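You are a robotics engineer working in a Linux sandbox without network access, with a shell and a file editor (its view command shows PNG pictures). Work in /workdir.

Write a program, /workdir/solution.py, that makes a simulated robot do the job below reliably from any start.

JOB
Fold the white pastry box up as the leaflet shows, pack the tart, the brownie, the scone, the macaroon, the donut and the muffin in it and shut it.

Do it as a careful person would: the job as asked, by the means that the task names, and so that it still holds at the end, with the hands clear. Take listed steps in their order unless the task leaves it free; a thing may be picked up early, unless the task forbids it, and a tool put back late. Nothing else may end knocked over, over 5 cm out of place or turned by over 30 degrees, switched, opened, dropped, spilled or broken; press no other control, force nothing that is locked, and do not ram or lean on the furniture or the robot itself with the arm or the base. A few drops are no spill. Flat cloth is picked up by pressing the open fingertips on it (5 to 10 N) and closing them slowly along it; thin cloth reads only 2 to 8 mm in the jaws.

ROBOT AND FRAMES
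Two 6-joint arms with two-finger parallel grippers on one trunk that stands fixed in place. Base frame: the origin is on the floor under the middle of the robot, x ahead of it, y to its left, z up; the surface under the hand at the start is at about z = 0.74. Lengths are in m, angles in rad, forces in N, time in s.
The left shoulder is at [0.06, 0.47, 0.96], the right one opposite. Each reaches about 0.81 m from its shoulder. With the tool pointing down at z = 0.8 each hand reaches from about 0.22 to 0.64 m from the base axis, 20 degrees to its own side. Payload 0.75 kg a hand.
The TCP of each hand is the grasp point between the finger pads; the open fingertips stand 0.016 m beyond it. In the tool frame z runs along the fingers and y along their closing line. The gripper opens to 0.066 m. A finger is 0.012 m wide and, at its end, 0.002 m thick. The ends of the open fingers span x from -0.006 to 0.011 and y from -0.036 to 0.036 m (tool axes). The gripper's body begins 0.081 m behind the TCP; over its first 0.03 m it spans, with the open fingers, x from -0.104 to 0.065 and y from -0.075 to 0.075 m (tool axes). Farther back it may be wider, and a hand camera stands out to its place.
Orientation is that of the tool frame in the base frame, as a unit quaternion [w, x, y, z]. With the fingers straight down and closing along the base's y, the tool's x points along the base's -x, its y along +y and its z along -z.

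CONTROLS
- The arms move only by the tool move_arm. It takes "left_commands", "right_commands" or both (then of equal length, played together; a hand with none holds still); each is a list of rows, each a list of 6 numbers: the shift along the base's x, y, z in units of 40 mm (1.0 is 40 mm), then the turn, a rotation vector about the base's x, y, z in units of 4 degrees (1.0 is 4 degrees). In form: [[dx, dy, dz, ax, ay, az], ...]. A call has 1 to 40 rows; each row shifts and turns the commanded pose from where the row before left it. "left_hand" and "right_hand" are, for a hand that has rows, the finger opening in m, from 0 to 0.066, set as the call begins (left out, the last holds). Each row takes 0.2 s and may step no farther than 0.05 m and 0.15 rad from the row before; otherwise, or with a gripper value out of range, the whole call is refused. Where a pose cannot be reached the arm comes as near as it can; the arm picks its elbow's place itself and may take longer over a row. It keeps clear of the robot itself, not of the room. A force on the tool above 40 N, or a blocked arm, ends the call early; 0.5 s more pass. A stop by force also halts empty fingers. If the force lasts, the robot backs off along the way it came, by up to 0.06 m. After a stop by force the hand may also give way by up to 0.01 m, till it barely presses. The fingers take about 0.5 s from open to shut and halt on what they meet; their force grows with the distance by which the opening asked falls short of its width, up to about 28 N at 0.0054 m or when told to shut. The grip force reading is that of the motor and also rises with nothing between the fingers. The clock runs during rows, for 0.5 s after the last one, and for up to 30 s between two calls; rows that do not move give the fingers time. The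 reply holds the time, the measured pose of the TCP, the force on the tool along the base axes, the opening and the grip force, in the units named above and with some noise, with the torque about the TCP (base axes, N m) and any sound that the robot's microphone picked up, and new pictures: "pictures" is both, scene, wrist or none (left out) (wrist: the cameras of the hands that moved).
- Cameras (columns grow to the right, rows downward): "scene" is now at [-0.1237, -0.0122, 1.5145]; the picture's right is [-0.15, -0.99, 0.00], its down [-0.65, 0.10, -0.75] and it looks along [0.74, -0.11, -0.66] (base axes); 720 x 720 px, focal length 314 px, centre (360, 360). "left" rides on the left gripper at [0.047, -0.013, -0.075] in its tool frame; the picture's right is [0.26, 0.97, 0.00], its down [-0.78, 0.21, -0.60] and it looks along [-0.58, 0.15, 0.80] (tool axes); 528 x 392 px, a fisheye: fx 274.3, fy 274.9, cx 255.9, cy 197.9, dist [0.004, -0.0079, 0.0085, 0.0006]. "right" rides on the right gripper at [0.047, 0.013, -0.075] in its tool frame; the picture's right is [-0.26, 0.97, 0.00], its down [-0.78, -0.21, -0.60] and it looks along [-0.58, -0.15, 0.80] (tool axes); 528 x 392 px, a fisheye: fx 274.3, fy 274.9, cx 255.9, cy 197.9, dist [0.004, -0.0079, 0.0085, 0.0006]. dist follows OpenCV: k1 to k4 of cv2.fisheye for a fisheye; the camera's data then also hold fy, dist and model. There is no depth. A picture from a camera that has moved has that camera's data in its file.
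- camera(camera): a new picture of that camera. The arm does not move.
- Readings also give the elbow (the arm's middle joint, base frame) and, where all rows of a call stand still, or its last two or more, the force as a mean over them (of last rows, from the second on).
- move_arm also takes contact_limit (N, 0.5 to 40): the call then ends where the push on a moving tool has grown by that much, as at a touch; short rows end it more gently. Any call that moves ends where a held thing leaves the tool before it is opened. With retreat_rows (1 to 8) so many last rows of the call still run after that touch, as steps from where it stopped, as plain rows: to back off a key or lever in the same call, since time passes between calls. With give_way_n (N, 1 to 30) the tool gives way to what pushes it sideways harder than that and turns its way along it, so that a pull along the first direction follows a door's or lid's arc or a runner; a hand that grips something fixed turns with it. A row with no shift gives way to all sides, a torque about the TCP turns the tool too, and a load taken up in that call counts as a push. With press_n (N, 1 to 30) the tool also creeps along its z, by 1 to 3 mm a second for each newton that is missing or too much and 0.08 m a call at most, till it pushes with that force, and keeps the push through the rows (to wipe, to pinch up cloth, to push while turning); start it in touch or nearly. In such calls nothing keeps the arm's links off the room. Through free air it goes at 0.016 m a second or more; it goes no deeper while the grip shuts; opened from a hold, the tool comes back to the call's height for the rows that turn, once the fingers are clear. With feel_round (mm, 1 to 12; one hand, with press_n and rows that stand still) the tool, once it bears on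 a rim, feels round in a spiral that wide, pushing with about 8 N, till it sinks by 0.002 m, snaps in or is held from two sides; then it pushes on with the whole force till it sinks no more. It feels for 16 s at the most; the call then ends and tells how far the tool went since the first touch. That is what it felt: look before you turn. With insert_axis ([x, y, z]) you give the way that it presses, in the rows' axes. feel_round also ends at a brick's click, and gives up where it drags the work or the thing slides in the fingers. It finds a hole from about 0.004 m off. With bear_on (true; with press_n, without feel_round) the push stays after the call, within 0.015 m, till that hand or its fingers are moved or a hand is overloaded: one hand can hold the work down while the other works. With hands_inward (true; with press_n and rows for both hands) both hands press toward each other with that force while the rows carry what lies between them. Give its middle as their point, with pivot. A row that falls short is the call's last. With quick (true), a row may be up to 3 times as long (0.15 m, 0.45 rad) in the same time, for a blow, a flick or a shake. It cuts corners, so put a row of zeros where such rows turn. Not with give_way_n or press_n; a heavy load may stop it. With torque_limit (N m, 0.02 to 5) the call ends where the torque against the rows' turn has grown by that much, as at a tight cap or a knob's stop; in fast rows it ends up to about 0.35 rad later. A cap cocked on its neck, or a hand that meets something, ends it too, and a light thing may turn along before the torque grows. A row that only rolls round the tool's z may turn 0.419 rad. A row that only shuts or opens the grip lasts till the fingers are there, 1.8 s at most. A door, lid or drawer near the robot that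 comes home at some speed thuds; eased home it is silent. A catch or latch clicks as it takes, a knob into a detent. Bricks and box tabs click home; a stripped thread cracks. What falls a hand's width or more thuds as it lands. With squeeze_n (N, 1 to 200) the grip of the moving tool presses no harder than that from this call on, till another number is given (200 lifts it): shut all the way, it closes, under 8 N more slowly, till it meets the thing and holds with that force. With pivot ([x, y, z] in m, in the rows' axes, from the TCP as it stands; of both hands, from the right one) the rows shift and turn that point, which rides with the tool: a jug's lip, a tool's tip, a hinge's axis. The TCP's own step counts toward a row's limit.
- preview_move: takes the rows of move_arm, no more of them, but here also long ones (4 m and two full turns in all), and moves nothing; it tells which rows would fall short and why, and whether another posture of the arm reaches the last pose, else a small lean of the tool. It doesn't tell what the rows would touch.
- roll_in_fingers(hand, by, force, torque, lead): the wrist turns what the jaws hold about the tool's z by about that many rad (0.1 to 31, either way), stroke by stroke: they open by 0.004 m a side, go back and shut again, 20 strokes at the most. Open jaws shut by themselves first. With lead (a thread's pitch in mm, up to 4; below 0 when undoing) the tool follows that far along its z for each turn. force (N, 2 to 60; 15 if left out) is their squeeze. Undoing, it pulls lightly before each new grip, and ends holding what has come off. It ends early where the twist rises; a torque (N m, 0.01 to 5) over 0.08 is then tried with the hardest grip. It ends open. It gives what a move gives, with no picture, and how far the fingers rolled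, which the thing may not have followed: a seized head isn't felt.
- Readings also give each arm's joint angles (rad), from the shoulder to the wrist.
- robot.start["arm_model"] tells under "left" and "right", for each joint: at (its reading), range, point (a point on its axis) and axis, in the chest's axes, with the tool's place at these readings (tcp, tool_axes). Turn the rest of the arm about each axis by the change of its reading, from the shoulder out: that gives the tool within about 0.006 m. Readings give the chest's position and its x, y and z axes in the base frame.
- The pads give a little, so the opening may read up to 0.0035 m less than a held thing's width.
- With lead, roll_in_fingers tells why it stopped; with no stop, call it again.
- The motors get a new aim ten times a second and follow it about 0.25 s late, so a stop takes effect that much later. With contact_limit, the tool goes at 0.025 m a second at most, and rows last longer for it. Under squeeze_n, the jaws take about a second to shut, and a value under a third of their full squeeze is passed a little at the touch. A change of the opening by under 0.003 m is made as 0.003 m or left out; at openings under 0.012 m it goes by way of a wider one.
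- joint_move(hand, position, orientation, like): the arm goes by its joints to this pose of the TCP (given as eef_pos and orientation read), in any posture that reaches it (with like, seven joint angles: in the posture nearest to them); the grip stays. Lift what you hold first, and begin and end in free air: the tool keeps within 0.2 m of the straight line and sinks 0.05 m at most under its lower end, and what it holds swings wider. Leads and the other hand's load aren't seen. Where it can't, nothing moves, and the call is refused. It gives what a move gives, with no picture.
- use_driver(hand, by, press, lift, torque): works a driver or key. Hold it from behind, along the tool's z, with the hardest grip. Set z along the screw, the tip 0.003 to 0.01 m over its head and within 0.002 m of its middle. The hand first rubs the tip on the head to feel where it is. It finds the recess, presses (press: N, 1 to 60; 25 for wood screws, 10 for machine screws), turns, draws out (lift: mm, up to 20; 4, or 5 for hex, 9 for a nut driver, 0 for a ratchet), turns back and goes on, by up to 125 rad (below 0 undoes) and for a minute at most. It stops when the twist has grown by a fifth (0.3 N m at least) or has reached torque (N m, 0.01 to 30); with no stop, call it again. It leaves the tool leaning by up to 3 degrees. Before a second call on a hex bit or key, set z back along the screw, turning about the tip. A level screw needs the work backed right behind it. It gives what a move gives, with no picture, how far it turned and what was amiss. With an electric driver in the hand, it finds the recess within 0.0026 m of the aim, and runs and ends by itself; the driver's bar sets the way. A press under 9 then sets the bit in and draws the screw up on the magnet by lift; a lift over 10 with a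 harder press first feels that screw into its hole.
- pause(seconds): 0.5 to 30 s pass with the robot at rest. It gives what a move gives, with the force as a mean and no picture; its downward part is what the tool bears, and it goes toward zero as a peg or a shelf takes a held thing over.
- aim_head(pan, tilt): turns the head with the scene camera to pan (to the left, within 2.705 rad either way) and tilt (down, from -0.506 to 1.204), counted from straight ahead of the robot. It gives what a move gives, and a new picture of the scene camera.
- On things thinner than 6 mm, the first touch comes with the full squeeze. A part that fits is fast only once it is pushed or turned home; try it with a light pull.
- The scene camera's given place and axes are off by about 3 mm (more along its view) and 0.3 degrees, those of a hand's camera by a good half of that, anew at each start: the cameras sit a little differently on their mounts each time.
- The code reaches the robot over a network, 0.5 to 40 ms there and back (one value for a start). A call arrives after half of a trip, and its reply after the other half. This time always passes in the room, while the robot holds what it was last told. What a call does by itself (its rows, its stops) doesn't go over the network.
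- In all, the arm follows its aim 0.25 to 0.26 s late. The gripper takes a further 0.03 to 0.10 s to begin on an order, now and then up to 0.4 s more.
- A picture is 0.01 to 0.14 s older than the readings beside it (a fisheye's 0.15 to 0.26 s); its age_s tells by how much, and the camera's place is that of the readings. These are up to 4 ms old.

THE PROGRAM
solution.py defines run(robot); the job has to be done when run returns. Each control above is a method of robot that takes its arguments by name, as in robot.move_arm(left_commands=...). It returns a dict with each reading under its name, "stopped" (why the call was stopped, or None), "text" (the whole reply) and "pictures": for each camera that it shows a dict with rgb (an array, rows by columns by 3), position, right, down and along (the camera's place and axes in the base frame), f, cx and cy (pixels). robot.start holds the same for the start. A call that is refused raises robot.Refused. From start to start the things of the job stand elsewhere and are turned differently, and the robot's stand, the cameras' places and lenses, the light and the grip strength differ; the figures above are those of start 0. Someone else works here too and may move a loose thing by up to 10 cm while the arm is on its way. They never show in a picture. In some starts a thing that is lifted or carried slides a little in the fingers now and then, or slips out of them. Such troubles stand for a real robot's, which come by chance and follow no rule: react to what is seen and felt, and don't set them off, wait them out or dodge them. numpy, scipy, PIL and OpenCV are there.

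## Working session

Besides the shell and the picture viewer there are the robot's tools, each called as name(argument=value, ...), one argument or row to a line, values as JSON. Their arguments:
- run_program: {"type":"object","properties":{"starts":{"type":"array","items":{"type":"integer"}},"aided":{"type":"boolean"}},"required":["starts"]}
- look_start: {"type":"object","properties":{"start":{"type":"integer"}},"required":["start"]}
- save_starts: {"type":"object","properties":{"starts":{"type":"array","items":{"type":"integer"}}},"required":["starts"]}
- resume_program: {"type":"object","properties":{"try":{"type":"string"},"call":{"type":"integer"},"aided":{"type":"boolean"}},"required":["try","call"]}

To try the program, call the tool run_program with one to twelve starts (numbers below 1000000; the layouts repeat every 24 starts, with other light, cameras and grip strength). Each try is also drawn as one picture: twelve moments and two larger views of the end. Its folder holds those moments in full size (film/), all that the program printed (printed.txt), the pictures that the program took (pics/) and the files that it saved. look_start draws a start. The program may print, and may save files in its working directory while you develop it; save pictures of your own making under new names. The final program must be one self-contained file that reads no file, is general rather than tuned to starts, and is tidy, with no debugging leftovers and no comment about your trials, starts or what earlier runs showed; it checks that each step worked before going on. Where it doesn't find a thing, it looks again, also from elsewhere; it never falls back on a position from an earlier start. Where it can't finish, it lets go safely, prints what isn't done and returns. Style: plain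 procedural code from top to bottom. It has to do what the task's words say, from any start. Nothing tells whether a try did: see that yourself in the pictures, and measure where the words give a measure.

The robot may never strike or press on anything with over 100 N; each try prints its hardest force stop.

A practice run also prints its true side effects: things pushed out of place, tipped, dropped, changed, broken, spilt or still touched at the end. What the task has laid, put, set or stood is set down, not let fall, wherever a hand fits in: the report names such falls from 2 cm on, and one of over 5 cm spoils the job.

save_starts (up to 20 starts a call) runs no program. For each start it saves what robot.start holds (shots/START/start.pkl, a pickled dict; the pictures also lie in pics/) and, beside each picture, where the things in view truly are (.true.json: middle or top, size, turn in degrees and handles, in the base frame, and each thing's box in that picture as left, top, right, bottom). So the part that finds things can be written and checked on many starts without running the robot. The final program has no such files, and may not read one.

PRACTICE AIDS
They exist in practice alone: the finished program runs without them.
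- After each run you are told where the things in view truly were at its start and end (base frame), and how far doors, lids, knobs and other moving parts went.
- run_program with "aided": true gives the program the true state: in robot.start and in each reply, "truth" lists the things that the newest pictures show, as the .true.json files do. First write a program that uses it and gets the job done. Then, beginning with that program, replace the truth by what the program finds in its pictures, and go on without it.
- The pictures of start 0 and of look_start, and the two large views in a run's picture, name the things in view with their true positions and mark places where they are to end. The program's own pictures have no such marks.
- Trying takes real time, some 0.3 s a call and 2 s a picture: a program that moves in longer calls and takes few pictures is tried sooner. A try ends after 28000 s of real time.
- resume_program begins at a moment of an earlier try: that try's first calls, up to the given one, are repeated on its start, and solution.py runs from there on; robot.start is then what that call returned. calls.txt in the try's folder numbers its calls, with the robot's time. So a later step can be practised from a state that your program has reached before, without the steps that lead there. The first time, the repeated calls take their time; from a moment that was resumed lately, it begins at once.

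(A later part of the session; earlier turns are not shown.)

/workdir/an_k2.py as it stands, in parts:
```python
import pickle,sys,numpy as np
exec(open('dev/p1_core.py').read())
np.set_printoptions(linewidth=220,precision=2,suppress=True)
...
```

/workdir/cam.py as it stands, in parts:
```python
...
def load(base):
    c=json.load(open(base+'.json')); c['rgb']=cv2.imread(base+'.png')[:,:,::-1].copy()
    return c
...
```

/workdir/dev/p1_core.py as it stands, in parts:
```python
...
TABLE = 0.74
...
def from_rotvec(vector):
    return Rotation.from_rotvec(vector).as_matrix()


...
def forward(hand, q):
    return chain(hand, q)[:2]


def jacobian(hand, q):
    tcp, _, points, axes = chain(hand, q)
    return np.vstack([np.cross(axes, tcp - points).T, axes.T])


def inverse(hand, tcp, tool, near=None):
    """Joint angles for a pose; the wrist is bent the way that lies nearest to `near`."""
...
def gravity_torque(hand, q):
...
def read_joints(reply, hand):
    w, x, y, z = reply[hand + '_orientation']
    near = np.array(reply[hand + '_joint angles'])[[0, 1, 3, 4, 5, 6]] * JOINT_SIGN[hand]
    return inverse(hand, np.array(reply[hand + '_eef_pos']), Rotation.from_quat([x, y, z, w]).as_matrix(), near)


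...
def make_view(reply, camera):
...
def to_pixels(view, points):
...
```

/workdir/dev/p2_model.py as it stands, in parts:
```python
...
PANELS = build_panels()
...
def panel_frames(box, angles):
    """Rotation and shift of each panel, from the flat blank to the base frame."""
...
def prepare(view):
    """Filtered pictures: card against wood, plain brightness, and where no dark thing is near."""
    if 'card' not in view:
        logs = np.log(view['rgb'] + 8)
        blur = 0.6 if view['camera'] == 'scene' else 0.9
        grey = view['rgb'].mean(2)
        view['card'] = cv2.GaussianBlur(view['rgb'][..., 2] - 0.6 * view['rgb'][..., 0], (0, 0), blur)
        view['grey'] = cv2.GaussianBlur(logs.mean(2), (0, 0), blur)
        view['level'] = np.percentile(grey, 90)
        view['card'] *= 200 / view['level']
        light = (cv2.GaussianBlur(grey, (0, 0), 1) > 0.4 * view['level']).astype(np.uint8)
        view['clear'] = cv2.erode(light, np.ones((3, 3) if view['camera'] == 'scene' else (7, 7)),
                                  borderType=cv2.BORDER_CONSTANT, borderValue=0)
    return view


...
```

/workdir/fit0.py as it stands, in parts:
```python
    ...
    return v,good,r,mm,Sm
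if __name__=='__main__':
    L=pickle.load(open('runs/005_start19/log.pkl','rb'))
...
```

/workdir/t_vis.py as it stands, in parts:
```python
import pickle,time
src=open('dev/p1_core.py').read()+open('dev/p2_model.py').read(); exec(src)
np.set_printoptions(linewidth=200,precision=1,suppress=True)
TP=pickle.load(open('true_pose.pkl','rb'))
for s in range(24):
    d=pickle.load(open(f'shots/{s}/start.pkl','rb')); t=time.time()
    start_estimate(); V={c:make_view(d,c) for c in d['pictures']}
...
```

run_program(
  starts=[5],
  aided=true,
)

```text
start 5: the program ran to its end; ended at 70 s after 55 calls; force stops 0; side effects: none; picture: runs/012_start5/film.png
truly, at the start (base frame, m): white pastry box middle [0.415, 0.226, 0.741], turned -4.0 degrees; tart middle [0.314, -0.241, 0.751], turned -155.0 degrees; white pastry box inside top [0.415, 0.227, 0.742], turned -4.0 degrees; brownie middle [0.333, -0.323, 0.751], turned -35.0 degrees; scone middle [0.337, -0.135, 0.753], turned -80.0 degrees; macaroon middle [0.547, -0.065, 0.754], turned -7.0 degrees; donut middle [0.428, -0.306, 0.75], turned 150.0 degrees; muffin middle [0.493, -0.182, 0.755], turned 65.0 degrees; white pastry box left front ear middle [0.28, 0.103, 0.741], turned to -0.0 degrees (shut 90.0, open 0.0); white pastry box front wall middle [0.406, 0.095, 0.741], turned to -0.0 degrees (shut 90.0, open 0.0); white pastry box wall top middle [0.405, 0.067, 0.741], turned to -0.0 degrees (shut 90.0, open 0.0); white pastry box inner wall middle [0.403, 0.039, 0.741], turned to -0.0 degrees (shut 90.0, open 0.0); white pastry box left side middle [0.288, 0.234, 0.741], turned to 0.0 degrees (shut 90.0, open 0.0); white pastry box right front ear middle [0.533, 0.086,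 0.741], turned to -0.0 degrees (shut 90.0, open 0.0); white pastry box right side middle [0.542, 0.217, 0.741], turned to 0.0 degrees (shut 90.0, open 0.0); white pastry box left back ear middle [0.298, 0.364, 0.741], turned to 0.0 degrees (shut 90.0, open 0.0)
truly, at the end (base frame, m): white pastry box middle [0.415, 0.226, 0.741], turned -4.0 degrees; tart middle [0.314, -0.241, 0.751], turned -155.0 degrees; white pastry box inside top [0.415, 0.227, 0.742], turned -4.0 degrees; brownie middle [0.333, -0.323, 0.751], turned -35.0 degrees; scone middle [0.337, -0.135, 0.753], turned -80.0 degrees; macaroon middle [0.547, -0.065, 0.754], turned -7.0 degrees; donut middle [0.428, -0.306, 0.75], turned 150.0 degrees; muffin middle [0.493, -0.182, 0.755], turned 65.0 degrees; white pastry box right side middle [0.542, 0.217, 0.741], turned to 0.0 degrees (shut 90.0, open 0.0); white pastry box back wall middle [0.424, 0.356, 0.741], turned to -0.0 degrees (shut 90.0, open 0.0); white pastry box right back ear middle [0.551, 0.347, 0.741], turned to 0.0 degrees (shut 90.0, open 0.0); white pastry box front wall middle [0.406, 0.095, 0.741], turned to -0.0 degrees (shut 90.0, open 0.0); white pastry box left side middle [0.288, 0.234, 0.741], turned to 0.0 degrees (shut 90.0, open 0.0); white pastry box right front ear middle [0.533, 0.086, 0.741], turned to -0.0 degrees (shut 90.0, open 0.0); white pastry box wall top middle [0.405, 0.067, 0.741], turned to -0.0 degrees (shut 90.0, open 0.0); white pastry box left back ear middle [0.298, 0.364, 0.741], turned to 0.0 degrees (shut 90.0, open 0.0)
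truly, parts that move: white pastry box left front ear turns from 90 (shut) to 0 (open) degrees: -0 at the start, -0 to -0 on the way, -0 at the end; white pastry box front wall turns from 90 (shut) to 0 (open) degrees: -0 at the start, -0 to -0 on the way, -0 at the end; white pastry box wall top turns from 90 (shut) to 0 (open) degrees: -0 at the start, -0 to -0 on the way, -0 at the end; white pastry box inner wall turns from 90 (shut) to 0 (open) degrees: -0 at the start, -0 to -0 on the way, -0 at the end; white pastry box left side turns from 90 (shut) to 0 (open) degrees: 0 at the start, 0 to 0 on the way, 0 at the end; white pastry box right front ear turns from 90 (shut) to 0 (open) degrees: -0 at the start, -0 to -0 on the way, -0 at the end; white pastry box right side turns from 90 (shut) to 0 (open) degrees: 0 at the start, 0 to 0 on the way, 0 at the end; white pastry box left back ear turns from 90 (shut) to 0 (open) degrees: 0 at the start, 0 to 0 on the way, 0 at the end
5 -0.13 -3.53  7.42  9.5 ] [ 1.56 -0.22  0.08] [ 0.05  0.03 -0.04]
a2 -1 [ 3.53 12.54  0.06 -3.53  7.34  9.2 ] [ 1.2  -0.37  0.02] [ 0.03  0.03 -0.05]
a2 -1 [ 3.53 12.7   0.16 -3.54  7.07  9.21] [ 1.88 -0.42  0.68] [ 0.16  0.19 -0.03]
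a2 -1 [ 3.22 11.98  1.38 -2.98  4.62  8.64] [-1.18  0.13  0.86] [0.1 0.2 0. ]
a1 1 [ 3.04 12.31  1.18 -2.42  2.55  8.19] [ 3.23 -1.69  1.4 ] [ 0.14  0.2  -0.04]
a1 1 [ 3.23 12.51  1.62 -2.43  1.93  8.39] [ 3.83 -2.72  1.34] [ 0.16  0.22 -0.01]
a1 1 [ 4.52 12.93  3.21 -2.45 -0.08  7.78] [ 4.94 -3.57  1.6 ] [0.17 0.18 0.  ]
a1 1 [ 6.9  12.09  5.04 -2.43 -1.05 10.16] [ 5.1  -3.63  1.01] [0.14 0.15 0.04]
a1 1 [10.26 12.51  7.84 -3.53 -0.34 14.09] [ 6.22 -3.46  0.7 ] [0.15 0.25 0.02]
a1 -1 [10.35 12.3   8.6  -3.54 -0.89 14.19] [ 4.41 -2.21  0.78] [ 0.09  0.16 -0.02]
a1 -1 [10.24 12.22  9.13 -3.54 -1.33 14.09] [ 2.18 -1.    0.43] [ 0.08  0.11 -0.05]
a1 -1 [ 8.21 12.02 10.25 -3.56 -2.27 14.02] [ 0.52  0.2  -0.36] [ 0.04  0.09 -0.03]
a1 -1 [ 5.5  12.1   9.71 -3.59 -1.86 11.32] [-1.87  1.77 -0.08] [ 0.   -0.03 -0.08]
a1 -1 [ 3.6  11.5   9.96 -3.06 -3.47  7.22] [-5.3   3.34 -1.17] [-0.04 -0.11 -0.03]
loop [ 3.92 38.82 -1.94 -3.74 -0.45  9.9 ] [ 9.35 -5.07 -2.01] [ 0.13  0.22 -0.02]
loop [ 1.86 37.96 -2.01 -1.6   0.93  4.8 ] [ 9.8  -4.9  -2.19] [ 0.14  0.22 -0.02]
loop [ 6.07 34.1   0.47 -1.42  2.39 11.33] [ 9.83 -5.07 -2.24] [ 0.13  0.21 -0.04]
loop [ 3.14 32.9   1.81 -3.78  1.7   7.18] [ 9.95 -4.77 -2.58] [ 0.14  0.18 -0.01]
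loop [  4.74  38.81 -10.13  -3.68   7.75   8.65] [ 9.74 -4.98 -2.15] [ 0.11  0.22 -0.03]
loop [ 2.34 33.33  2.22 -3.82  0.85  6.41] [ 9.95 -5.03 -2.39] [ 0.11  0.18 -0.05]
loop [ 3.74 36.24  2.99 -3.8  -2.81  7.86] [10.   -4.91 -2.72] [0.15 0.21 0.  ]
loop [ 5.9  38.26 -0.57 -3.72 -1.25  9.95] [ 9.4  -4.69 -2.42] [ 0.12  0.22 -0.04]
rloop [-3.14 35.47  3.03  4.46 -6.46 -3.28] [ 9.5  -5.62 -2.36] [ 0.16  0.21 -0.02]
rloop [-1.33 39.87 -5.32 -0.07  4.73 -1.14] [ 9.36 -5.78 -2.61] [ 0.17  0.19 -0.01]
rloop [-2.55 38.83 -4.33  4.87  3.85 -8.76] [ 9.51 -5.95 -2.52] [0.18 0.17 0.01]
rloop [-3.24 42.03 -9.47  5.93 10.16 -8.07] [ 9.35 -5.84 -2.71] [ 0.2   0.2  -0.02]
rloop [-3.   36.03  2.86  6.08 -4.42 -5.93] [ 9.67 -5.61 -2.63] [ 0.15  0.23 -0.04]
rloop [ -5.36  37.68  -0.77   9.86   0.53 -12.18] [ 9.58 -5.8  -2.3 ] [ 0.18  0.19 -0.05]
every row is in reach
left hand would fall short: row 1 (row 1: joint 2 at its end (1 is at the shoulder); short by 0.631 m and 0.0 rad; no clear posture reaches the last pose from here)
```

```bash
cd /workdir && cat runs/012_start5/printed.txt | head -40
```

```text
zero [ 0.54  3.02 -0.95 -0.6  -0.11  2.78] [ 1.7  -1.5   3.36] [ 0.16  0.14 -0.01]
zero [ 0.71  2.72  0.71 -0.61 -1.49  1.04] [ 1.52 -1.37  3.12] [ 0.14  0.2  -0.01]
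zero [ 0.69  2.25  1.91 -0.61 -2.21  1.02] [ 0.52 -0.79  2.97] [ 0.17  0.17 -0.02]
zero [ 1.    3.45  0.99 -1.19 -0.56  1.62] [ 0.5  -0.53  2.96] [0.1  0.16 0.02]
zero [ 1.37  2.87  2.76 -1.2  -1.74  2.01] [ 0.19 -0.63  2.78] [ 0.11  0.17 -0.03]
zero [ 0.59  3.09  3.13  1.04 -1.84  0.11] [-0.19 -0.49  2.72] [0.12 0.17 0.04]
zero [ 0.68  3.03  4.    1.03 -2.65  0.21] [-0.16 -0.12  2.66] [0.14 0.11 0.  ]
zero [ 0.26  3.5   5.13  1.03 -4.25 -0.19] [-0.15  0.06  2.63] [ 0.12  0.13 -0.02]
a0 1 [ 0.46  3.52  5.47  1.02 -4.61  0.01] [-3.7   1.3   2.13] [ 0.06  0.03 -0.01]
a0 1 [ 1.64  8.19  2.08 -0.14 -1.99  3.71] [-8.38  4.65  0.26] [-0.08 -0.24  0.01]
a0 1 [ 1.54  7.8   2.36  0.43 -3.83  1.39] [-8.98  4.05  0.04] [-0.08 -0.25  0.01]
a0 1 [ 3.94 10.96 -3.09 -0.13  0.42  5.98] [-8.54  4.11  0.17] [ 0.   -0.09  0.  ]
a0 1 [ 4.18 11.15 -5.71  0.46  0.92  5.92] [-9.35  4.65  0.13] [-0.08 -0.21  0.02]
a0 -1 [ 4.4  11.32 -6.78  0.46  1.82  6.12] [-8.74  4.52  0.38] [-0.09 -0.22  0.05]
a0 -1 [ 4.42 11.96 -7.88  0.46  2.28  6.14] [-4.99  2.58  1.3 ] [-0.01 -0.05  0.01]
a0 -1 [ 4.42 12.12 -7.78  0.46  2.02  6.14] [-1.88  0.76  1.26] [0.04 0.05 0.  ]
a0 -1 [ 3.98 12.08 -5.39 -0.12  1.61  6.  ] [ 3.6  -1.69  2.17] [ 0.14  0.2  -0.06]
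a0 -1 [ 4.58 12.25 -1.81 -3.51  1.25  8.33] [ 4.9  -1.93  1.76] [ 0.15  0.19 -0.09]
a2 1 [ 3.7  13.   -1.94 -1.85  3.06  6.61] [ 4.98 -2.21  0.82] [ 0.09  0.07 -0.05]
a2 1 [ 3.99 13.14 -0.64 -1.86  1.62  6.91] [ 5.69 -2.62  0.33] [ 0.07  0.   -0.03]
a2 1 [ 4.06 12.89  0.19 -2.42  2.98  7.27] [ 4.84 -2.53 -0.31] [-0.06 -0.24 -0.05]
a2 1 [ 3.92 11.98  1.78 -2.99  4.24  7.41] [ 0.98 -0.31 -1.65] [-0.1  -0.23 -0.02]
a2 1 [ 3.92 11.81  1.68 -2.99  4.5   7.41] [ 0.74 -0.13 -1.56] [-0.07 -0.23 -0.01]
a2 -1 [ 3.62 11.53  1.77 -2.99  4.68  7.1 ] [ 0.67 -0.14 -0.79] [-0.01 -0.09 -0.04]
a2 -1 [ 3.84 12.65 -0.13 -3.53  7.42  9.5 ] [ 1.56 -0.22  0.08] [ 0.05  0.03 -0.04]
a2 -1 [ 3.53 12.54  0.06 -3.53  7.34  9.2 ] [ 1.2  -0.37  0.02] [ 0.03  0.03 -0.05]
a2 -1 [ 3.53 12.7   0.16 -3.54  7.07  9.21] [ 1.88 -0.42  0.68] [ 0.16  0.19 -0.03]
a2 -1 [ 3.22 11.98  1.38 -2.98  4.62  8.64] [-1.18  0.13  0.86] [0.1 0.2 0. ]
a1 1 [ 3.04 12.31  1.18 -2.42  2.55  8.19] [ 3.23 -1.69  1.4 ] [ 0.14  0.2  -0.04]
a1 1 [ 3.23 12.51  1.62 -2.43  1.93  8.39] [ 3.83 -2.72  1.34] [ 0.16  0.22 -0.01]
a1 1 [ 4.52 12.93  3.21 -2.45 -0.08  7.78] [ 4.94 -3.57  1.6 ] [0.17 0.18 0.  ]
a1 1 [ 6.9  12.09  5.04 -2.43 -1.05 10.16] [ 5.1  -3.63  1.01] [0.14 0.15 0.04]
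a1 1 [10.26 12.51  7.84 -3.53 -0.34 14.09] [ 6.22 -3.46  0.7 ] [0.15 0.25 0.02]
a1 -1 [10.35 12.3   8.6  -3.54 -0.89 14.19] [ 4.41 -2.21  0.78] [ 0.09  0.16 -0.02]
a1 -1 [10.24 12.22  9.13 -3.54 -1.33 14.09] [ 2.18 -1.    0.43] [ 0.08  0.11 -0.05]
a1 -1 [ 8.21 12.02 10.25 -3.56 -2.27 14.02] [ 0.52  0.2  -0.36] [ 0.04  0.09 -0.03]
a1 -1 [ 5.5  12.1   9.71 -3.59 -1.86 11.32] [-1.87  1.77 -0.08] [ 0.   -0.03 -0.08]
a1 -1 [ 3.6  11.5   9.96 -3.06 -3.47  7.22] [-5.3   3.34 -1.17] [-0.04 -0.11 -0.03]
loop [ 3.92 38.82 -1.94 -3.74 -0.45  9.9 ] [ 9.35 -5.07 -2.01] [ 0.13  0.22 -0.02]
loop [ 1.86 37.96 -2.01 -1.6   0.93  4.8 ] [ 9.8  -4.9  -2.19] [ 0.14  0.22 -0.02]
```

```bash
cd /workdir
cat cam.py; cat > top.py <<'EOF'
import pickle,numpy as np,cv2,json,sys
exec(open('dev/p1_core.py').read()); exec(open('dev/p2_model.py').read())
TP=pickle.load(open('true_pose.pkl','rb'))
def top(s,cell=0.0036):
    r=pickle.load(open(f'shots/{s}/start.pkl','rb')); v=make_view(r,'scene')
    xs=np.arange(0.95,0.0,-cell); ys=np.arange(0.85,-0.75,-cell)
    P=np.dstack([*np.meshgrid(xs,ys,indexing='ij'),np.full((len(xs),len(ys)),TABLE)])
    px=to_pixels(v,P).astype(np.float32)
    im=cv2.remap(r['pictures']['scene']['rgb'],px[...,0],px[...,1],cv2.INTER_LINEAR)
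    f=lambda x,y:(int((0.85-y)/cell),int((0.95-x)/cell))
    for x in (0.2,0.4,0.6,0.8):
        for y in np.arange(-0.6,0.81,0.2): cv2.circle(im,f(x,y),2 if abs(y)>0.01 else 3,(255,0,0),-1)
    fr=panel_frames(np.array(TP[s]),np.zeros(14))
    for n,(R,t) in fr.items():
        pts=np.array([f(*(R@[a,b,0]+t)[:2]) for a,b in PANELS[n][3]]); cv2.polylines(im,[pts],True,(0,90,255),1)
    for t in json.load(open(f'shots/{s}/pics/000_scene.true.json')):
        if 'box' not in t['name']: cv2.circle(im,f(*t['centre'][:2]),7,(0,160,0),1)
    cv2.putText(im,str(s),(3,18),0,0.7,(255,255,0),2)
    return im
if __name__=='__main__':
    for k,rng in enumerate((range(12),range(12,24))):
        ims=[top(s) for s in rng]
        cv2.imwrite(f'pics/top{k}.png',np.vstack([np.hstack(ims[i:i+4]) for i in (0,4,8)])[...,::-1])
EOF
python -c "
import pickle;print(pickle.load(open('true_pose.pkl','rb')))
import json;print(json.load(open('shots/5/pics/000_scene.true.json')))" | cut -c1-1500; python top.py
```

```text
import numpy as np, json, cv2
def load(base):
    c=json.load(open(base+'.json')); c['rgb']=cv2.imread(base+'.png')[:,:,::-1].copy()
    return c
def project(c,P):
    P=np.asarray(P,float)
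    R=np.array([c['right'],c['down'],c['along']]); q=(P-np.array(c['position']))@R.T
    if c.get('model')=='fisheye':
        r=np.hypot(q[...,0],q[...,1]); th=np.arctan2(r,q[...,2]); k=c['dist']; t2=th*th
        td=th*(1+t2*(k[0]+t2*(k[1]+t2*(k[2]+t2*k[3])))); s=td/np.maximum(r,1e-9)
        return np.stack([c['cx']+c['f']*q[...,0]*s,c['cy']+c['fy']*q[...,1]*s],-1)
    return np.stack([c['cx']+c['f']*q[...,0]/q[...,2],c['cy']+c['f']*q[...,1]/q[...,2]],-1)
def warp(c,o,ex,ey,w,h,interp=cv2.INTER_CUBIC):
    i,j=np.meshgrid(np.arange(w),np.arange(h))
    P=np.array(o)+i[...,None]*np.array(ex)+j[...,None]*np.array(ey)
    uv=project(c,P).astype(np.float32)
    return cv2.remap(c['rgb'],uv[...,0],uv[...,1],interp)
{0: array([0.46967799, 0.20337189, 0.21372806]), 1: array([ 0.388508  ,  0.15343113, -0.0189263 ]), 2: array([0.33612431, 0.2396366 , 0.64969993]), 3: array([ 0.39381421,  0.22653396, -0.24392178]), 4: array([0.42848582, 0.09215093, 0.20350453]), 5: array([ 0.41512302,  0.22577783, -0.06891904]), 6: array([0.44557165, 0.14229111, 0.35424942]), 7: array([ 0.4261567 ,  0.09542631, -0.09190134]), 8: array([0.29212053, 0.1456446 , 0.54994747]), 9: array([ 0.38450197,  0.08281429, -0.4640225 ]), 10: array([0.39315751, 0.23244442, 0.19446601]), 11: array([0.37114349, 0.16591614, 0.03512352]), 12: array([0.38527461, 0.10808134, 0.10755315]), 13: array([ 0.40880146,  0.18173669, -0.15547996]), 14: array([0.39093269, 0.20860087, 0.23118303]), 15: array([0.28713686, 0.17927438, 0.66288031]), 16: array([ 0.42864776,  0.1521602 , -0.52252612]), 17: array([ 0.45465027,  0.14115139, -0.10074952]), 18: array([ 0.44925645,  0.15461251, -0.01250047]), 19: array([ 0.3776878 ,  0.14843993, -0.00660751]), 20: array([ 0.45103879,  0.15980606, -0.30853557]), 21: array([0.4037415 , 0.09185889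, 0.2293601 ]), 22: array([ 0.49649437,  0.19860413, -0.3393555 ]), 23: array([0.29742625, 0.20043699, 1.28000761])}
{'time_s': 0.0, 'things': [{'name': 'white pastry box', 'centre': [0.415, 0.226, 0.741], 'size': [0.202, 0.209, 0.002], 'yaw': -4.0, 'tilt': 0, 'foot_top_z': [0.74, 0.742], 'box': [270, 284, 344, 339]}, {'name': 'tart', 'centre': [0.314, -0.241, 0.751], 'size': [0.05, 0.049, 0.021], 'yaw': -155.0, 'tilt': 0, 'foot_top_z': [0.74, 0.761], 'box': [444, 335, 460, 351]}, {'name': 'white pastry box inside', 'top': [0.415, 0.227, 0.742], 'size': [0.176, 0.176], 'yaw': -4.0}, {'name': 'brownie', 'centre': [0.333, -0.323, 0.751], 'size': [0.046, 0.044, 0.022], 'yaw': -35.0, 'tilt': 0, 'foot_top_z': [0.74, 0.761], 'box': [467, 330, 488, 350]}, {'name': 'scone', 'centre': [0.337, -0.135, 0.753], 'size': [0.049, 0.048, 0.027], 'yaw': -80.0, 'tilt': 0, 'foot_top_z': [0.74, 0.767], 'box': [409, 327, 426, 343]}, {'name': 'macaroon', 'centre': [0.547, -0.065, 0.754], 'size': [0.042, 0.041, 0.028], 'yaw': -7.0, 'tilt': 0, 'foot_top_z': [0.74, 0.768], 'box': [390, 278, 402, 290]}, {'name': 'donut', 'centre': [0.428, -0.306, 0.75], 'size': [0.054, 0.051, 0.02], 'yaw': 150.0, 'tilt': 0, 'foot_top_z': [0.74, 0.76], 'box': [461, 308, 477, 323]}, {'name': 'muffin', 'centre': [0.493, -0.182, 0.755], 'size': [0.048, 0.046, 0.03], 'yaw': 65.0, 'tilt': 0, 'foot_top_z': [0.74, 0.77], 'box': [424, 290, 438, 303]}, {'name': 'white pastry box left front ear', 'centre': [0.28, 0.103, 0.741], 'handles': [[0.289, 0.08, 0.741]], 'moves': 'turns', 'axis': [-1.0, 0.07, 0.0], 'pivot': [0.281, 0.132, 0.741], 'now'Traceback (most recent call last):
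  File "/workdir/top.py", line 22, in <module>
    ims=[top(s) for s in rng]
         ~~~^^^
  File "/workdir/top.py", line 17, in top
    if 'box' not in t['name']: cv2.circle(im,f(*t['centre'][:2]),7,(0,160,0),1)
                    ~^^^^^^^^
TypeError: string indices must be integers, not 'str'
```

```bash
cd /workdir && sed -i "s/true.json')):/true.json'))['things']:/" top.py && python top.py
```

```text
(no output)
```

View /workdir/pics/top0.png

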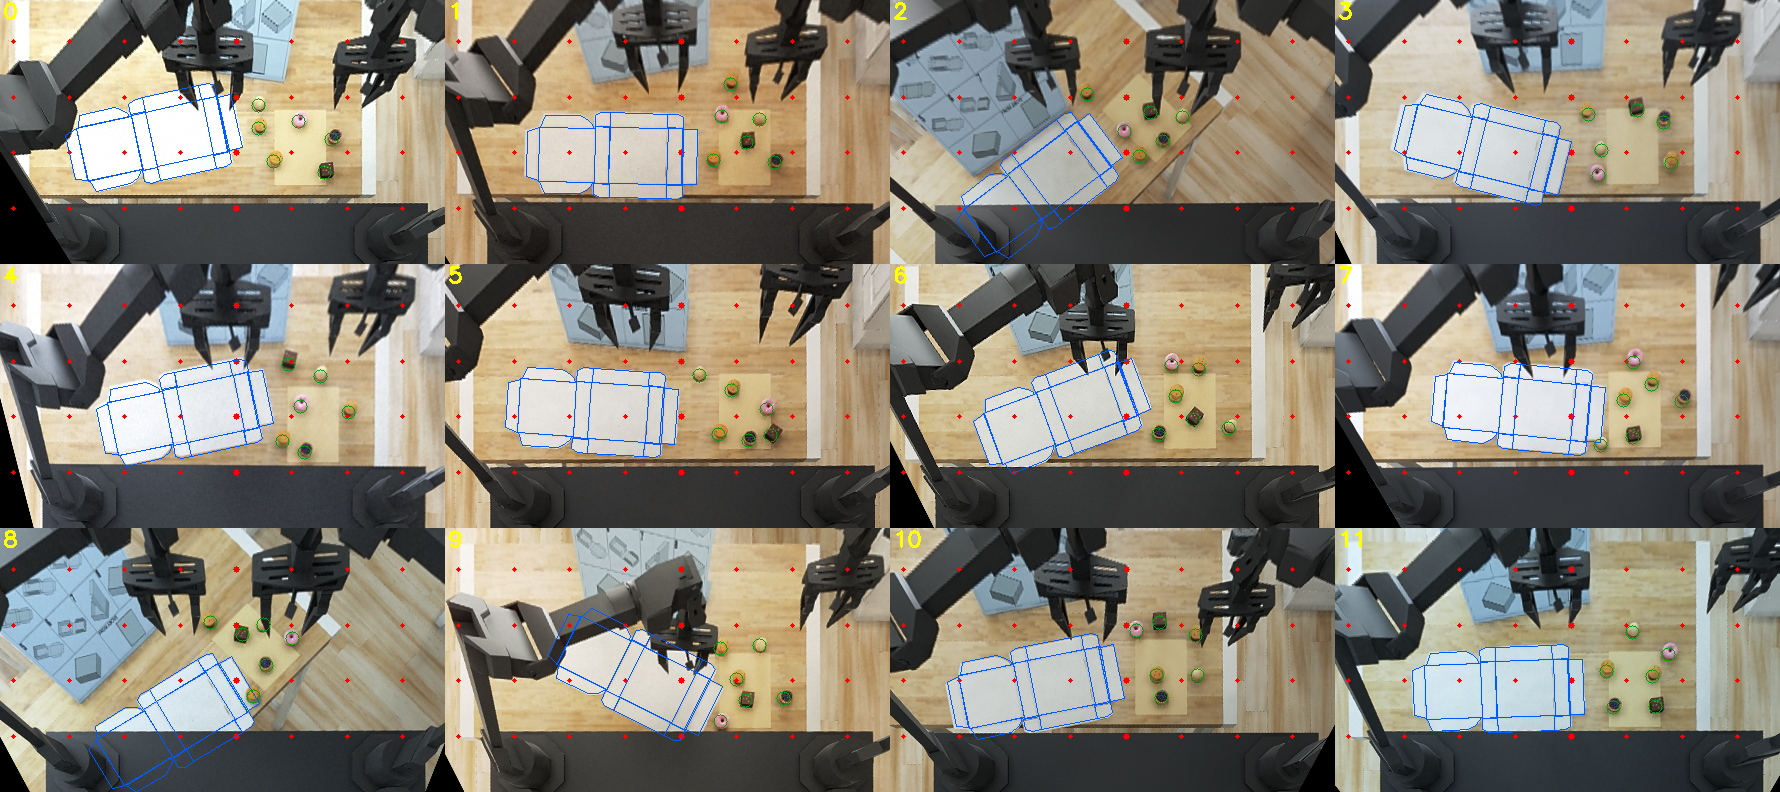

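View /workdir/pics/top1.png

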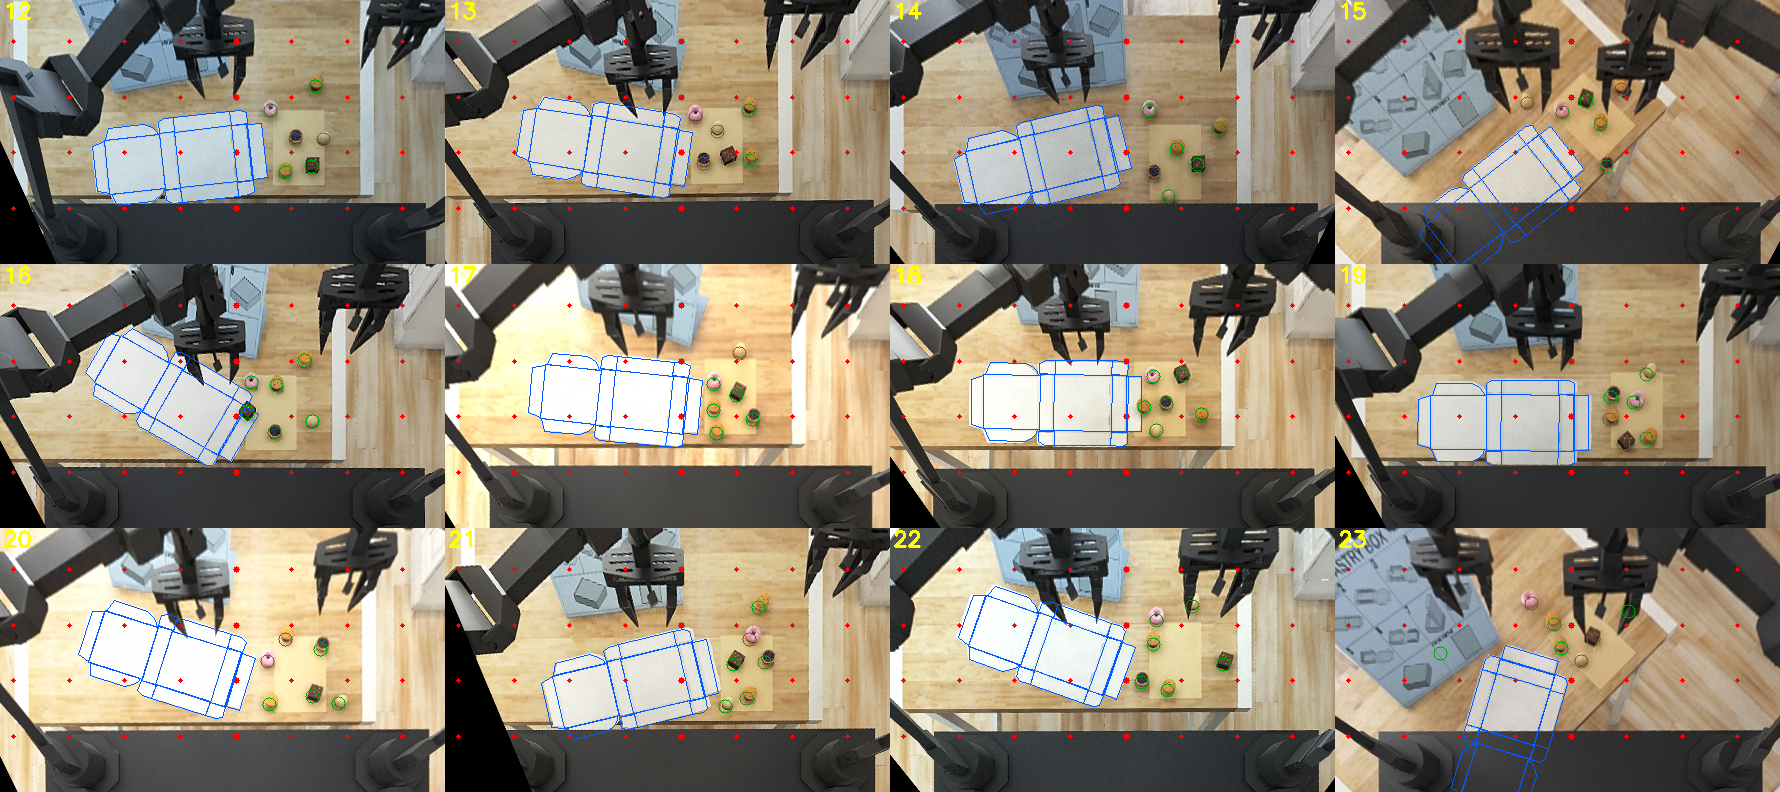

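```bash
cd /workdir && cat > an_k3.py <<'EOF'
import pickle,sys,numpy as np
exec(open('dev/p1_core.py').read())
np.set_printoptions(linewidth=220,precision=2,suppress=True)
C=pickle.load(open('runs/012_start5/calls.pkl','rb'))
h='left'
aim=None;D=[]
for name,k,r in C:
    if name!='move_arm': continue
    q=read_joints(r,h)
    if aim is None: aim=forward(h,q)
    else:
        for row in k[h+'_commands']:
            aim=(aim[0]+np.array(row[:3])*0.04,from_rotvec(np.radians(np.array(row[3:])*4))@aim[1])
    qc=inverse(h,*aim,q)
    D.append((q,qc-q,np.array(r.get(h+'_mean force',r[h+'_ft_force'])),np.array(r[h+'_torque'])))
q=D[0][0]; J=jacobian(h,q); print(q,gravity_torque(h,q)); print(J)
E=np.array([d[1] for d in D]);F=np.array([d[2] for d in D]);T=np.array([d[3] for d in D])
print('std e',E.std(0)*1000)
print('pinv',np.linalg.pinv(J[:3].T)); print('inv',np.linalg.inv(J.T))
W=np.c_[F,T]
tau=-W@J
for i in range(1,len(D)): print(E[i]*1000,tau[i],-F[i]@J[:3])
for j in range(6):
    print(j,np.polyfit(E[1:39,j],tau[1:39,j],1),np.corrcoef(E[1:39,j],tau[1:39,j])[0,1])
EOF
python an_k3.py
```

```text
[-0.51  0.45  1.64 -0.01  1.05 -0.  ] [ 0.    7.18  3.43  0.01  0.01 -0.  ]
[[ 0.22 -0.09 -0.3   0.08 -0.18  0.  ]
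 [ 0.39  0.05  0.17  0.15  0.1  -0.  ]
 [-0.   -0.45 -0.26 -0.   -0.    0.  ]
 [ 0.    0.49  0.49  0.76  0.48  0.  ]
 [ 0.    0.87  0.87 -0.42  0.88 -0.01]
 [ 1.    0.    0.   -0.49 -0.01 -1.  ]]
std e [ 2.57 13.51  5.39  2.9   4.18  5.14]
pinv [[ 0.94  1.09 -1.84  0.36 -1.72  0.  ]
 [ 1.7  -0.61  1.04  0.66  0.96 -0.  ]
 [ 0.   -2.3   0.11 -0.    1.01 -0.  ]]
inv [[ 1.09  2.5  -4.28  0.    1.79  1.07]
 [ 1.96 -1.4   2.38 -0.03 -0.97  1.98]
 [ 0.   -1.63 -1.05  0.02  2.68 -0.04]
 [-0.39  0.27 -0.48  1.02  0.68 -0.9 ]
 [ 0.22  0.5  -0.86 -0.56  1.23  0.48]
 [-0.   -0.01  0.01  0.01 -0.01 -1.01]]
[-0.54 -3.02  0.95  0.6   0.11 -2.78] [ 0.22  1.53  1.45  0.02  0.25 -0.01] [ 0.21  1.73  1.65  0.09  0.45 -0.  ]
[-0.71 -2.72 -0.71  0.61  1.49 -1.04] [ 0.21  1.36  1.27  0.06  0.16 -0.01] [ 0.2   1.6   1.51  0.09  0.4  -0.  ]
[-0.69 -2.25 -1.91  0.61  2.21 -1.02] [ 0.21  1.19  0.84  0.01 -0.06 -0.02] [ 0.19  1.42  1.07  0.08  0.17 -0.  ]
[-1.   -3.45 -0.99  1.19  0.56 -1.62] [ 0.08  1.21  0.83  0.05 -0.04  0.02] [ 0.1   1.4   1.02  0.04  0.14 -0.  ]
[-1.37 -2.87 -2.76  1.2   1.74 -2.01] [ 0.23  1.09  0.69  0.06 -0.1  -0.03] [ 0.2   1.29  0.89  0.08  0.1  -0.  ]
[-0.59 -3.09 -3.13 -1.04  1.84 -0.11] [ 0.19  1.02  0.53  0.1  -0.19  0.04] [ 0.23  1.22  0.74  0.09  0.02 -0.  ]
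[-0.68 -3.03 -4.   -1.03  2.65 -0.21] [ 0.08  1.02  0.51 -0.02 -0.18  0.  ] [ 0.08  1.18  0.67  0.04 -0.01 -0.  ]
[-0.26 -3.5  -5.13 -1.03  4.25  0.19] [ 0.03  0.99  0.46 -0.04 -0.2  -0.02] [ 0.01  1.16  0.63  0.01 -0.03  0.  ]
[ 0.63 -1.01 -9.76 -1.02  6.4   1.06] [ 0.32  0.5  -0.84  0.08 -0.82 -0.01] [ 0.31  0.55 -0.79  0.11 -0.77  0.  ]
[  0.54  -3.17 -10.67   0.14   5.58  -1.57] [ 0.02 -0.63 -3.02 -0.04 -1.67  0.01] [ 0.03 -0.88 -3.27 -0.01 -1.91  0.  ]
[  1.72  -0.26 -15.26  -0.43   9.23   1.81] [ 0.38 -0.75 -3.15  0.09 -1.7   0.01] [ 0.39 -1.   -3.4   0.13 -1.96  0.  ]
[  0.4   -0.9  -14.14   0.13   6.79  -1.72] [ 0.27 -0.83 -3.17  0.05 -1.81 -0.  ] [ 0.27 -0.91 -3.25  0.09 -1.89  0.  ]
[  1.22   1.45 -15.86  -0.45   8.11  -0.61] [ 0.22 -0.81 -3.37  0.06 -1.86  0.02] [ 0.24 -1.03 -3.6   0.07 -2.08  0.  ]
[ -0.07  -1.26 -10.45  -0.46   5.39  -1.86] [ 0.11 -0.62 -3.09  0.04 -1.73  0.05] [ 0.16 -0.85 -3.32  0.04 -1.96  0.  ]
[-1.16 -4.42 -5.02 -0.46  3.11 -2.94] [ 0.08  0.05 -1.56  0.02 -1.07  0.01] [ 0.09 -0.   -1.61  0.03 -1.12  0.  ]
[-2.25 -7.1  -0.81 -0.46  1.57 -4.  ] [ 0.12  0.29 -0.43  0.03 -0.46  0.  ] [ 0.12  0.35 -0.37  0.04 -0.4   0.  ]
[-2.89 -9.57  1.1   0.12  0.18 -4.93] [-0.07  1.14  1.71 -0.09  0.55 -0.06] [-0.13  1.38  1.95 -0.04  0.8  -0.  ]
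[ -4.58 -12.25   1.81   3.51  -1.25  -8.33] [-0.23  1.09  2.04 -0.19  0.81 -0.09] [-0.32  1.33  2.28 -0.11  1.05 -0.  ]
[ -3.7  -14.62   0.89   1.87  -0.37  -6.64] [-0.18  0.83  2.   -0.14  0.98 -0.05] [-0.23  0.93  2.1  -0.08  1.09 -0.  ]
[ -3.99 -16.38  -1.48   1.89   3.75  -6.98] [-0.2   0.76  2.23 -0.14  1.21 -0.03] [-0.23  0.8   2.26 -0.08  1.25 -0.  ]
[ -4.06 -17.74  -3.39   2.48   5.08  -7.38] [-0.03  0.67  2.06 -0.1   1.33 -0.05] [-0.08  0.43  1.82 -0.02  1.09 -0.  ]
[ -3.92 -18.43  -6.07   3.07   6.51  -7.55] [-0.07 -0.38  0.17 -0.07  0.45 -0.02] [-0.09 -0.63 -0.08 -0.04  0.2  -0.  ]
[ -3.92 -19.86  -7.07   3.08   8.94  -7.59] [-0.1  -0.39  0.07 -0.09  0.37 -0.01] [-0.11 -0.62 -0.16 -0.04  0.14 -0.  ]
[ -3.62 -17.99  -6.06   3.06   6.06  -7.24] [-0.05 -0.2   0.1  -0.09  0.21 -0.04] [-0.09 -0.29  0.02 -0.04  0.13 -0.  ]
[ -3.84 -17.5   -3.07   3.58   0.63  -9.61] [-0.22  0.14  0.48 -0.14  0.24 -0.04] [-0.26  0.19  0.53 -0.1   0.29 -0.  ]
[ -3.53 -15.78  -2.18   3.57  -1.97  -9.27] [-0.07  0.1   0.39 -0.08  0.2  -0.05] [-0.12  0.14  0.43 -0.04  0.25 -0.  ]
[ -3.53 -14.33  -1.21   3.55  -4.39  -9.24] [-0.22  0.25  0.58 -0.15  0.13 -0.03] [-0.25  0.5   0.82 -0.09  0.37 -0.  ]
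[ -3.22 -11.98  -1.38   2.98  -4.62  -8.64] [ 0.21  0.05 -0.38  0.09 -0.44  0.  ] [ 0.21  0.27 -0.15  0.08 -0.22  0.  ]
[ -1.08 -13.7    1.19   2.4   -3.52  -6.2 ] [-0.01  0.76  1.39 -0.05  0.49 -0.04] [-0.05  1.01  1.64 -0.01  0.73 -0.  ]
[  0.69 -15.29   3.13   2.38  -3.85  -4.42] [ 0.23  0.82  1.71  0.06  0.66 -0.01] [ 0.22  1.09  1.98  0.1   0.93 -0.  ]
[  1.38 -17.09   3.89   2.37  -2.8   -1.81] [0.31 1.11 2.29 0.08 0.97 0.  ] [ 0.31  1.35  2.53  0.13  1.21 -0.  ]
[  0.98 -17.62   4.4    2.33  -2.78  -2.19] [0.26 0.9  2.23 0.1  1.05 0.04] [ 0.3   1.1   2.43  0.13  1.24 -0.  ]
[ -0.4  -19.41   3.93   3.4   -4.43  -4.12] [-0.04  0.76  2.37  0.01  1.13  0.02] [-0.02  1.05  2.66  0.01  1.42 -0.  ]
[ -2.47 -17.83   0.84   3.43  -2.94  -6.22] [-0.09  0.68  1.74 -0.04  0.8  -0.02] [-0.11  0.86  1.92 -0.03  0.99 -0.  ]
[ -4.34 -16.38  -2.03   3.46  -1.55  -8.12] [-0.04  0.31  0.81 -0.07  0.34 -0.05] [-0.09  0.44  0.94 -0.03  0.48 -0.  ]
[ -4.28 -14.8   -5.51   3.51   0.35 -10.04] [-0.16 -0.22 -0.07 -0.08 -0.03 -0.03] [-0.19 -0.12  0.03 -0.07  0.07  0.  ]
[ -3.54 -13.5   -7.34   3.56   0.89  -9.34] [-0.2  -0.27 -0.86 -0.16 -0.47 -0.08] [-0.28 -0.3  -0.89 -0.11 -0.5   0.  ]
[ -3.6  -11.5   -9.96   3.06   3.47  -7.22] [-0.11 -1.06 -2.37 -0.1  -1.14 -0.03] [-0.14 -1.18 -2.48 -0.07 -1.25  0.  ]
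[ -3.92 -38.82   1.94   3.74   0.45  -9.9 ] [-0.06 -0.05  2.92 -0.03  1.87 -0.02] [-0.08  0.21  3.17 -0.01  2.12 -0.  ]
[ -1.86 -37.96   2.01   1.6   -0.93  -4.8 ] [-0.22 -0.1   2.97 -0.1   1.92 -0.02] [-0.24  0.16  3.23 -0.08  2.18 -0.  ]
[ -6.07 -34.1   -0.47   1.42  -2.39 -11.33] [-0.14 -0.1   3.01 -0.08  1.96 -0.04] [-0.18  0.15  3.26 -0.05  2.21 -0.  ]
[ -3.14 -32.9   -1.81   3.78  -1.7   -7.18] [-0.31 -0.23  2.93 -0.15  1.97 -0.01] [-0.32 -0.01  3.15 -0.11  2.2  -0.  ]
[ -4.74 -38.81  10.13   3.68  -7.75  -8.65] [-0.17 -0.07  2.99 -0.07  1.93 -0.03] [-0.2   0.18  3.24 -0.06  2.18 -0.  ]
[ -2.34 -33.33  -2.22   3.82  -0.85  -6.41] [-0.17 -0.12  3.04 -0.1   2.01 -0.05] [-0.22  0.09  3.25 -0.07  2.22 -0.  ]
[ -3.74 -36.24  -2.99   3.8    2.81  -7.86] [-0.28 -0.31  2.9  -0.12  1.96  0.  ] [-0.28 -0.06  3.16 -0.09  2.22 -0.  ]
[ -5.9  -38.26   0.57   3.72   1.25  -9.95] [-0.19 -0.24  2.77 -0.09  1.84 -0.04] [-0.23  0.01  3.02 -0.08  2.09 -0.  ]
[  3.14 -35.47  -3.03  -4.46   6.46   3.28] [ 0.13 -0.17  2.96  0.01  1.94 -0.02] [ 0.11  0.09  3.22  0.06  2.2  -0.  ]
[  1.33 -39.87   5.32   0.07  -4.73   1.14] [ 0.21 -0.27  2.89  0.04  1.94 -0.01] [ 0.2  -0.02  3.14  0.09  2.19 -0.  ]
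[  2.55 -38.83   4.33  -4.87  -3.85   8.76] [ 0.22 -0.2   3.    0.05  2.    0.01] [ 0.23  0.04  3.24  0.11  2.23 -0.  ]
[  3.24 -42.03   9.47  -5.93 -10.16   8.07] [ 0.25 -0.34  2.85  0.02  1.92 -0.02] [ 0.23 -0.07  3.12  0.1   2.19 -0.  ]
[  3.   -36.03  -2.86  -6.08   4.42   5.93] [ 0.11 -0.29  2.92  0.    1.95 -0.04] [ 0.07 -0.01  3.2   0.04  2.23 -0.  ]
[  5.36 -37.68   0.77  -9.86  -0.53  12.18] [ 0.21 -0.12  3.04 -0.    1.98 -0.05] [ 0.16  0.14  3.29  0.08  2.23 -0.  ]
0 [74.74  0.17] 0.8312645378848528
1 [-1.83  0.36] -0.017719909328061948
2 [298.84   1.29] 0.9129615035289226
3 [-28.3    0.02] -0.5563544387595978
4 [-126.99    0.17] -0.5603999378593594
5 [5.91 0.01] 0.6602743514570398
```

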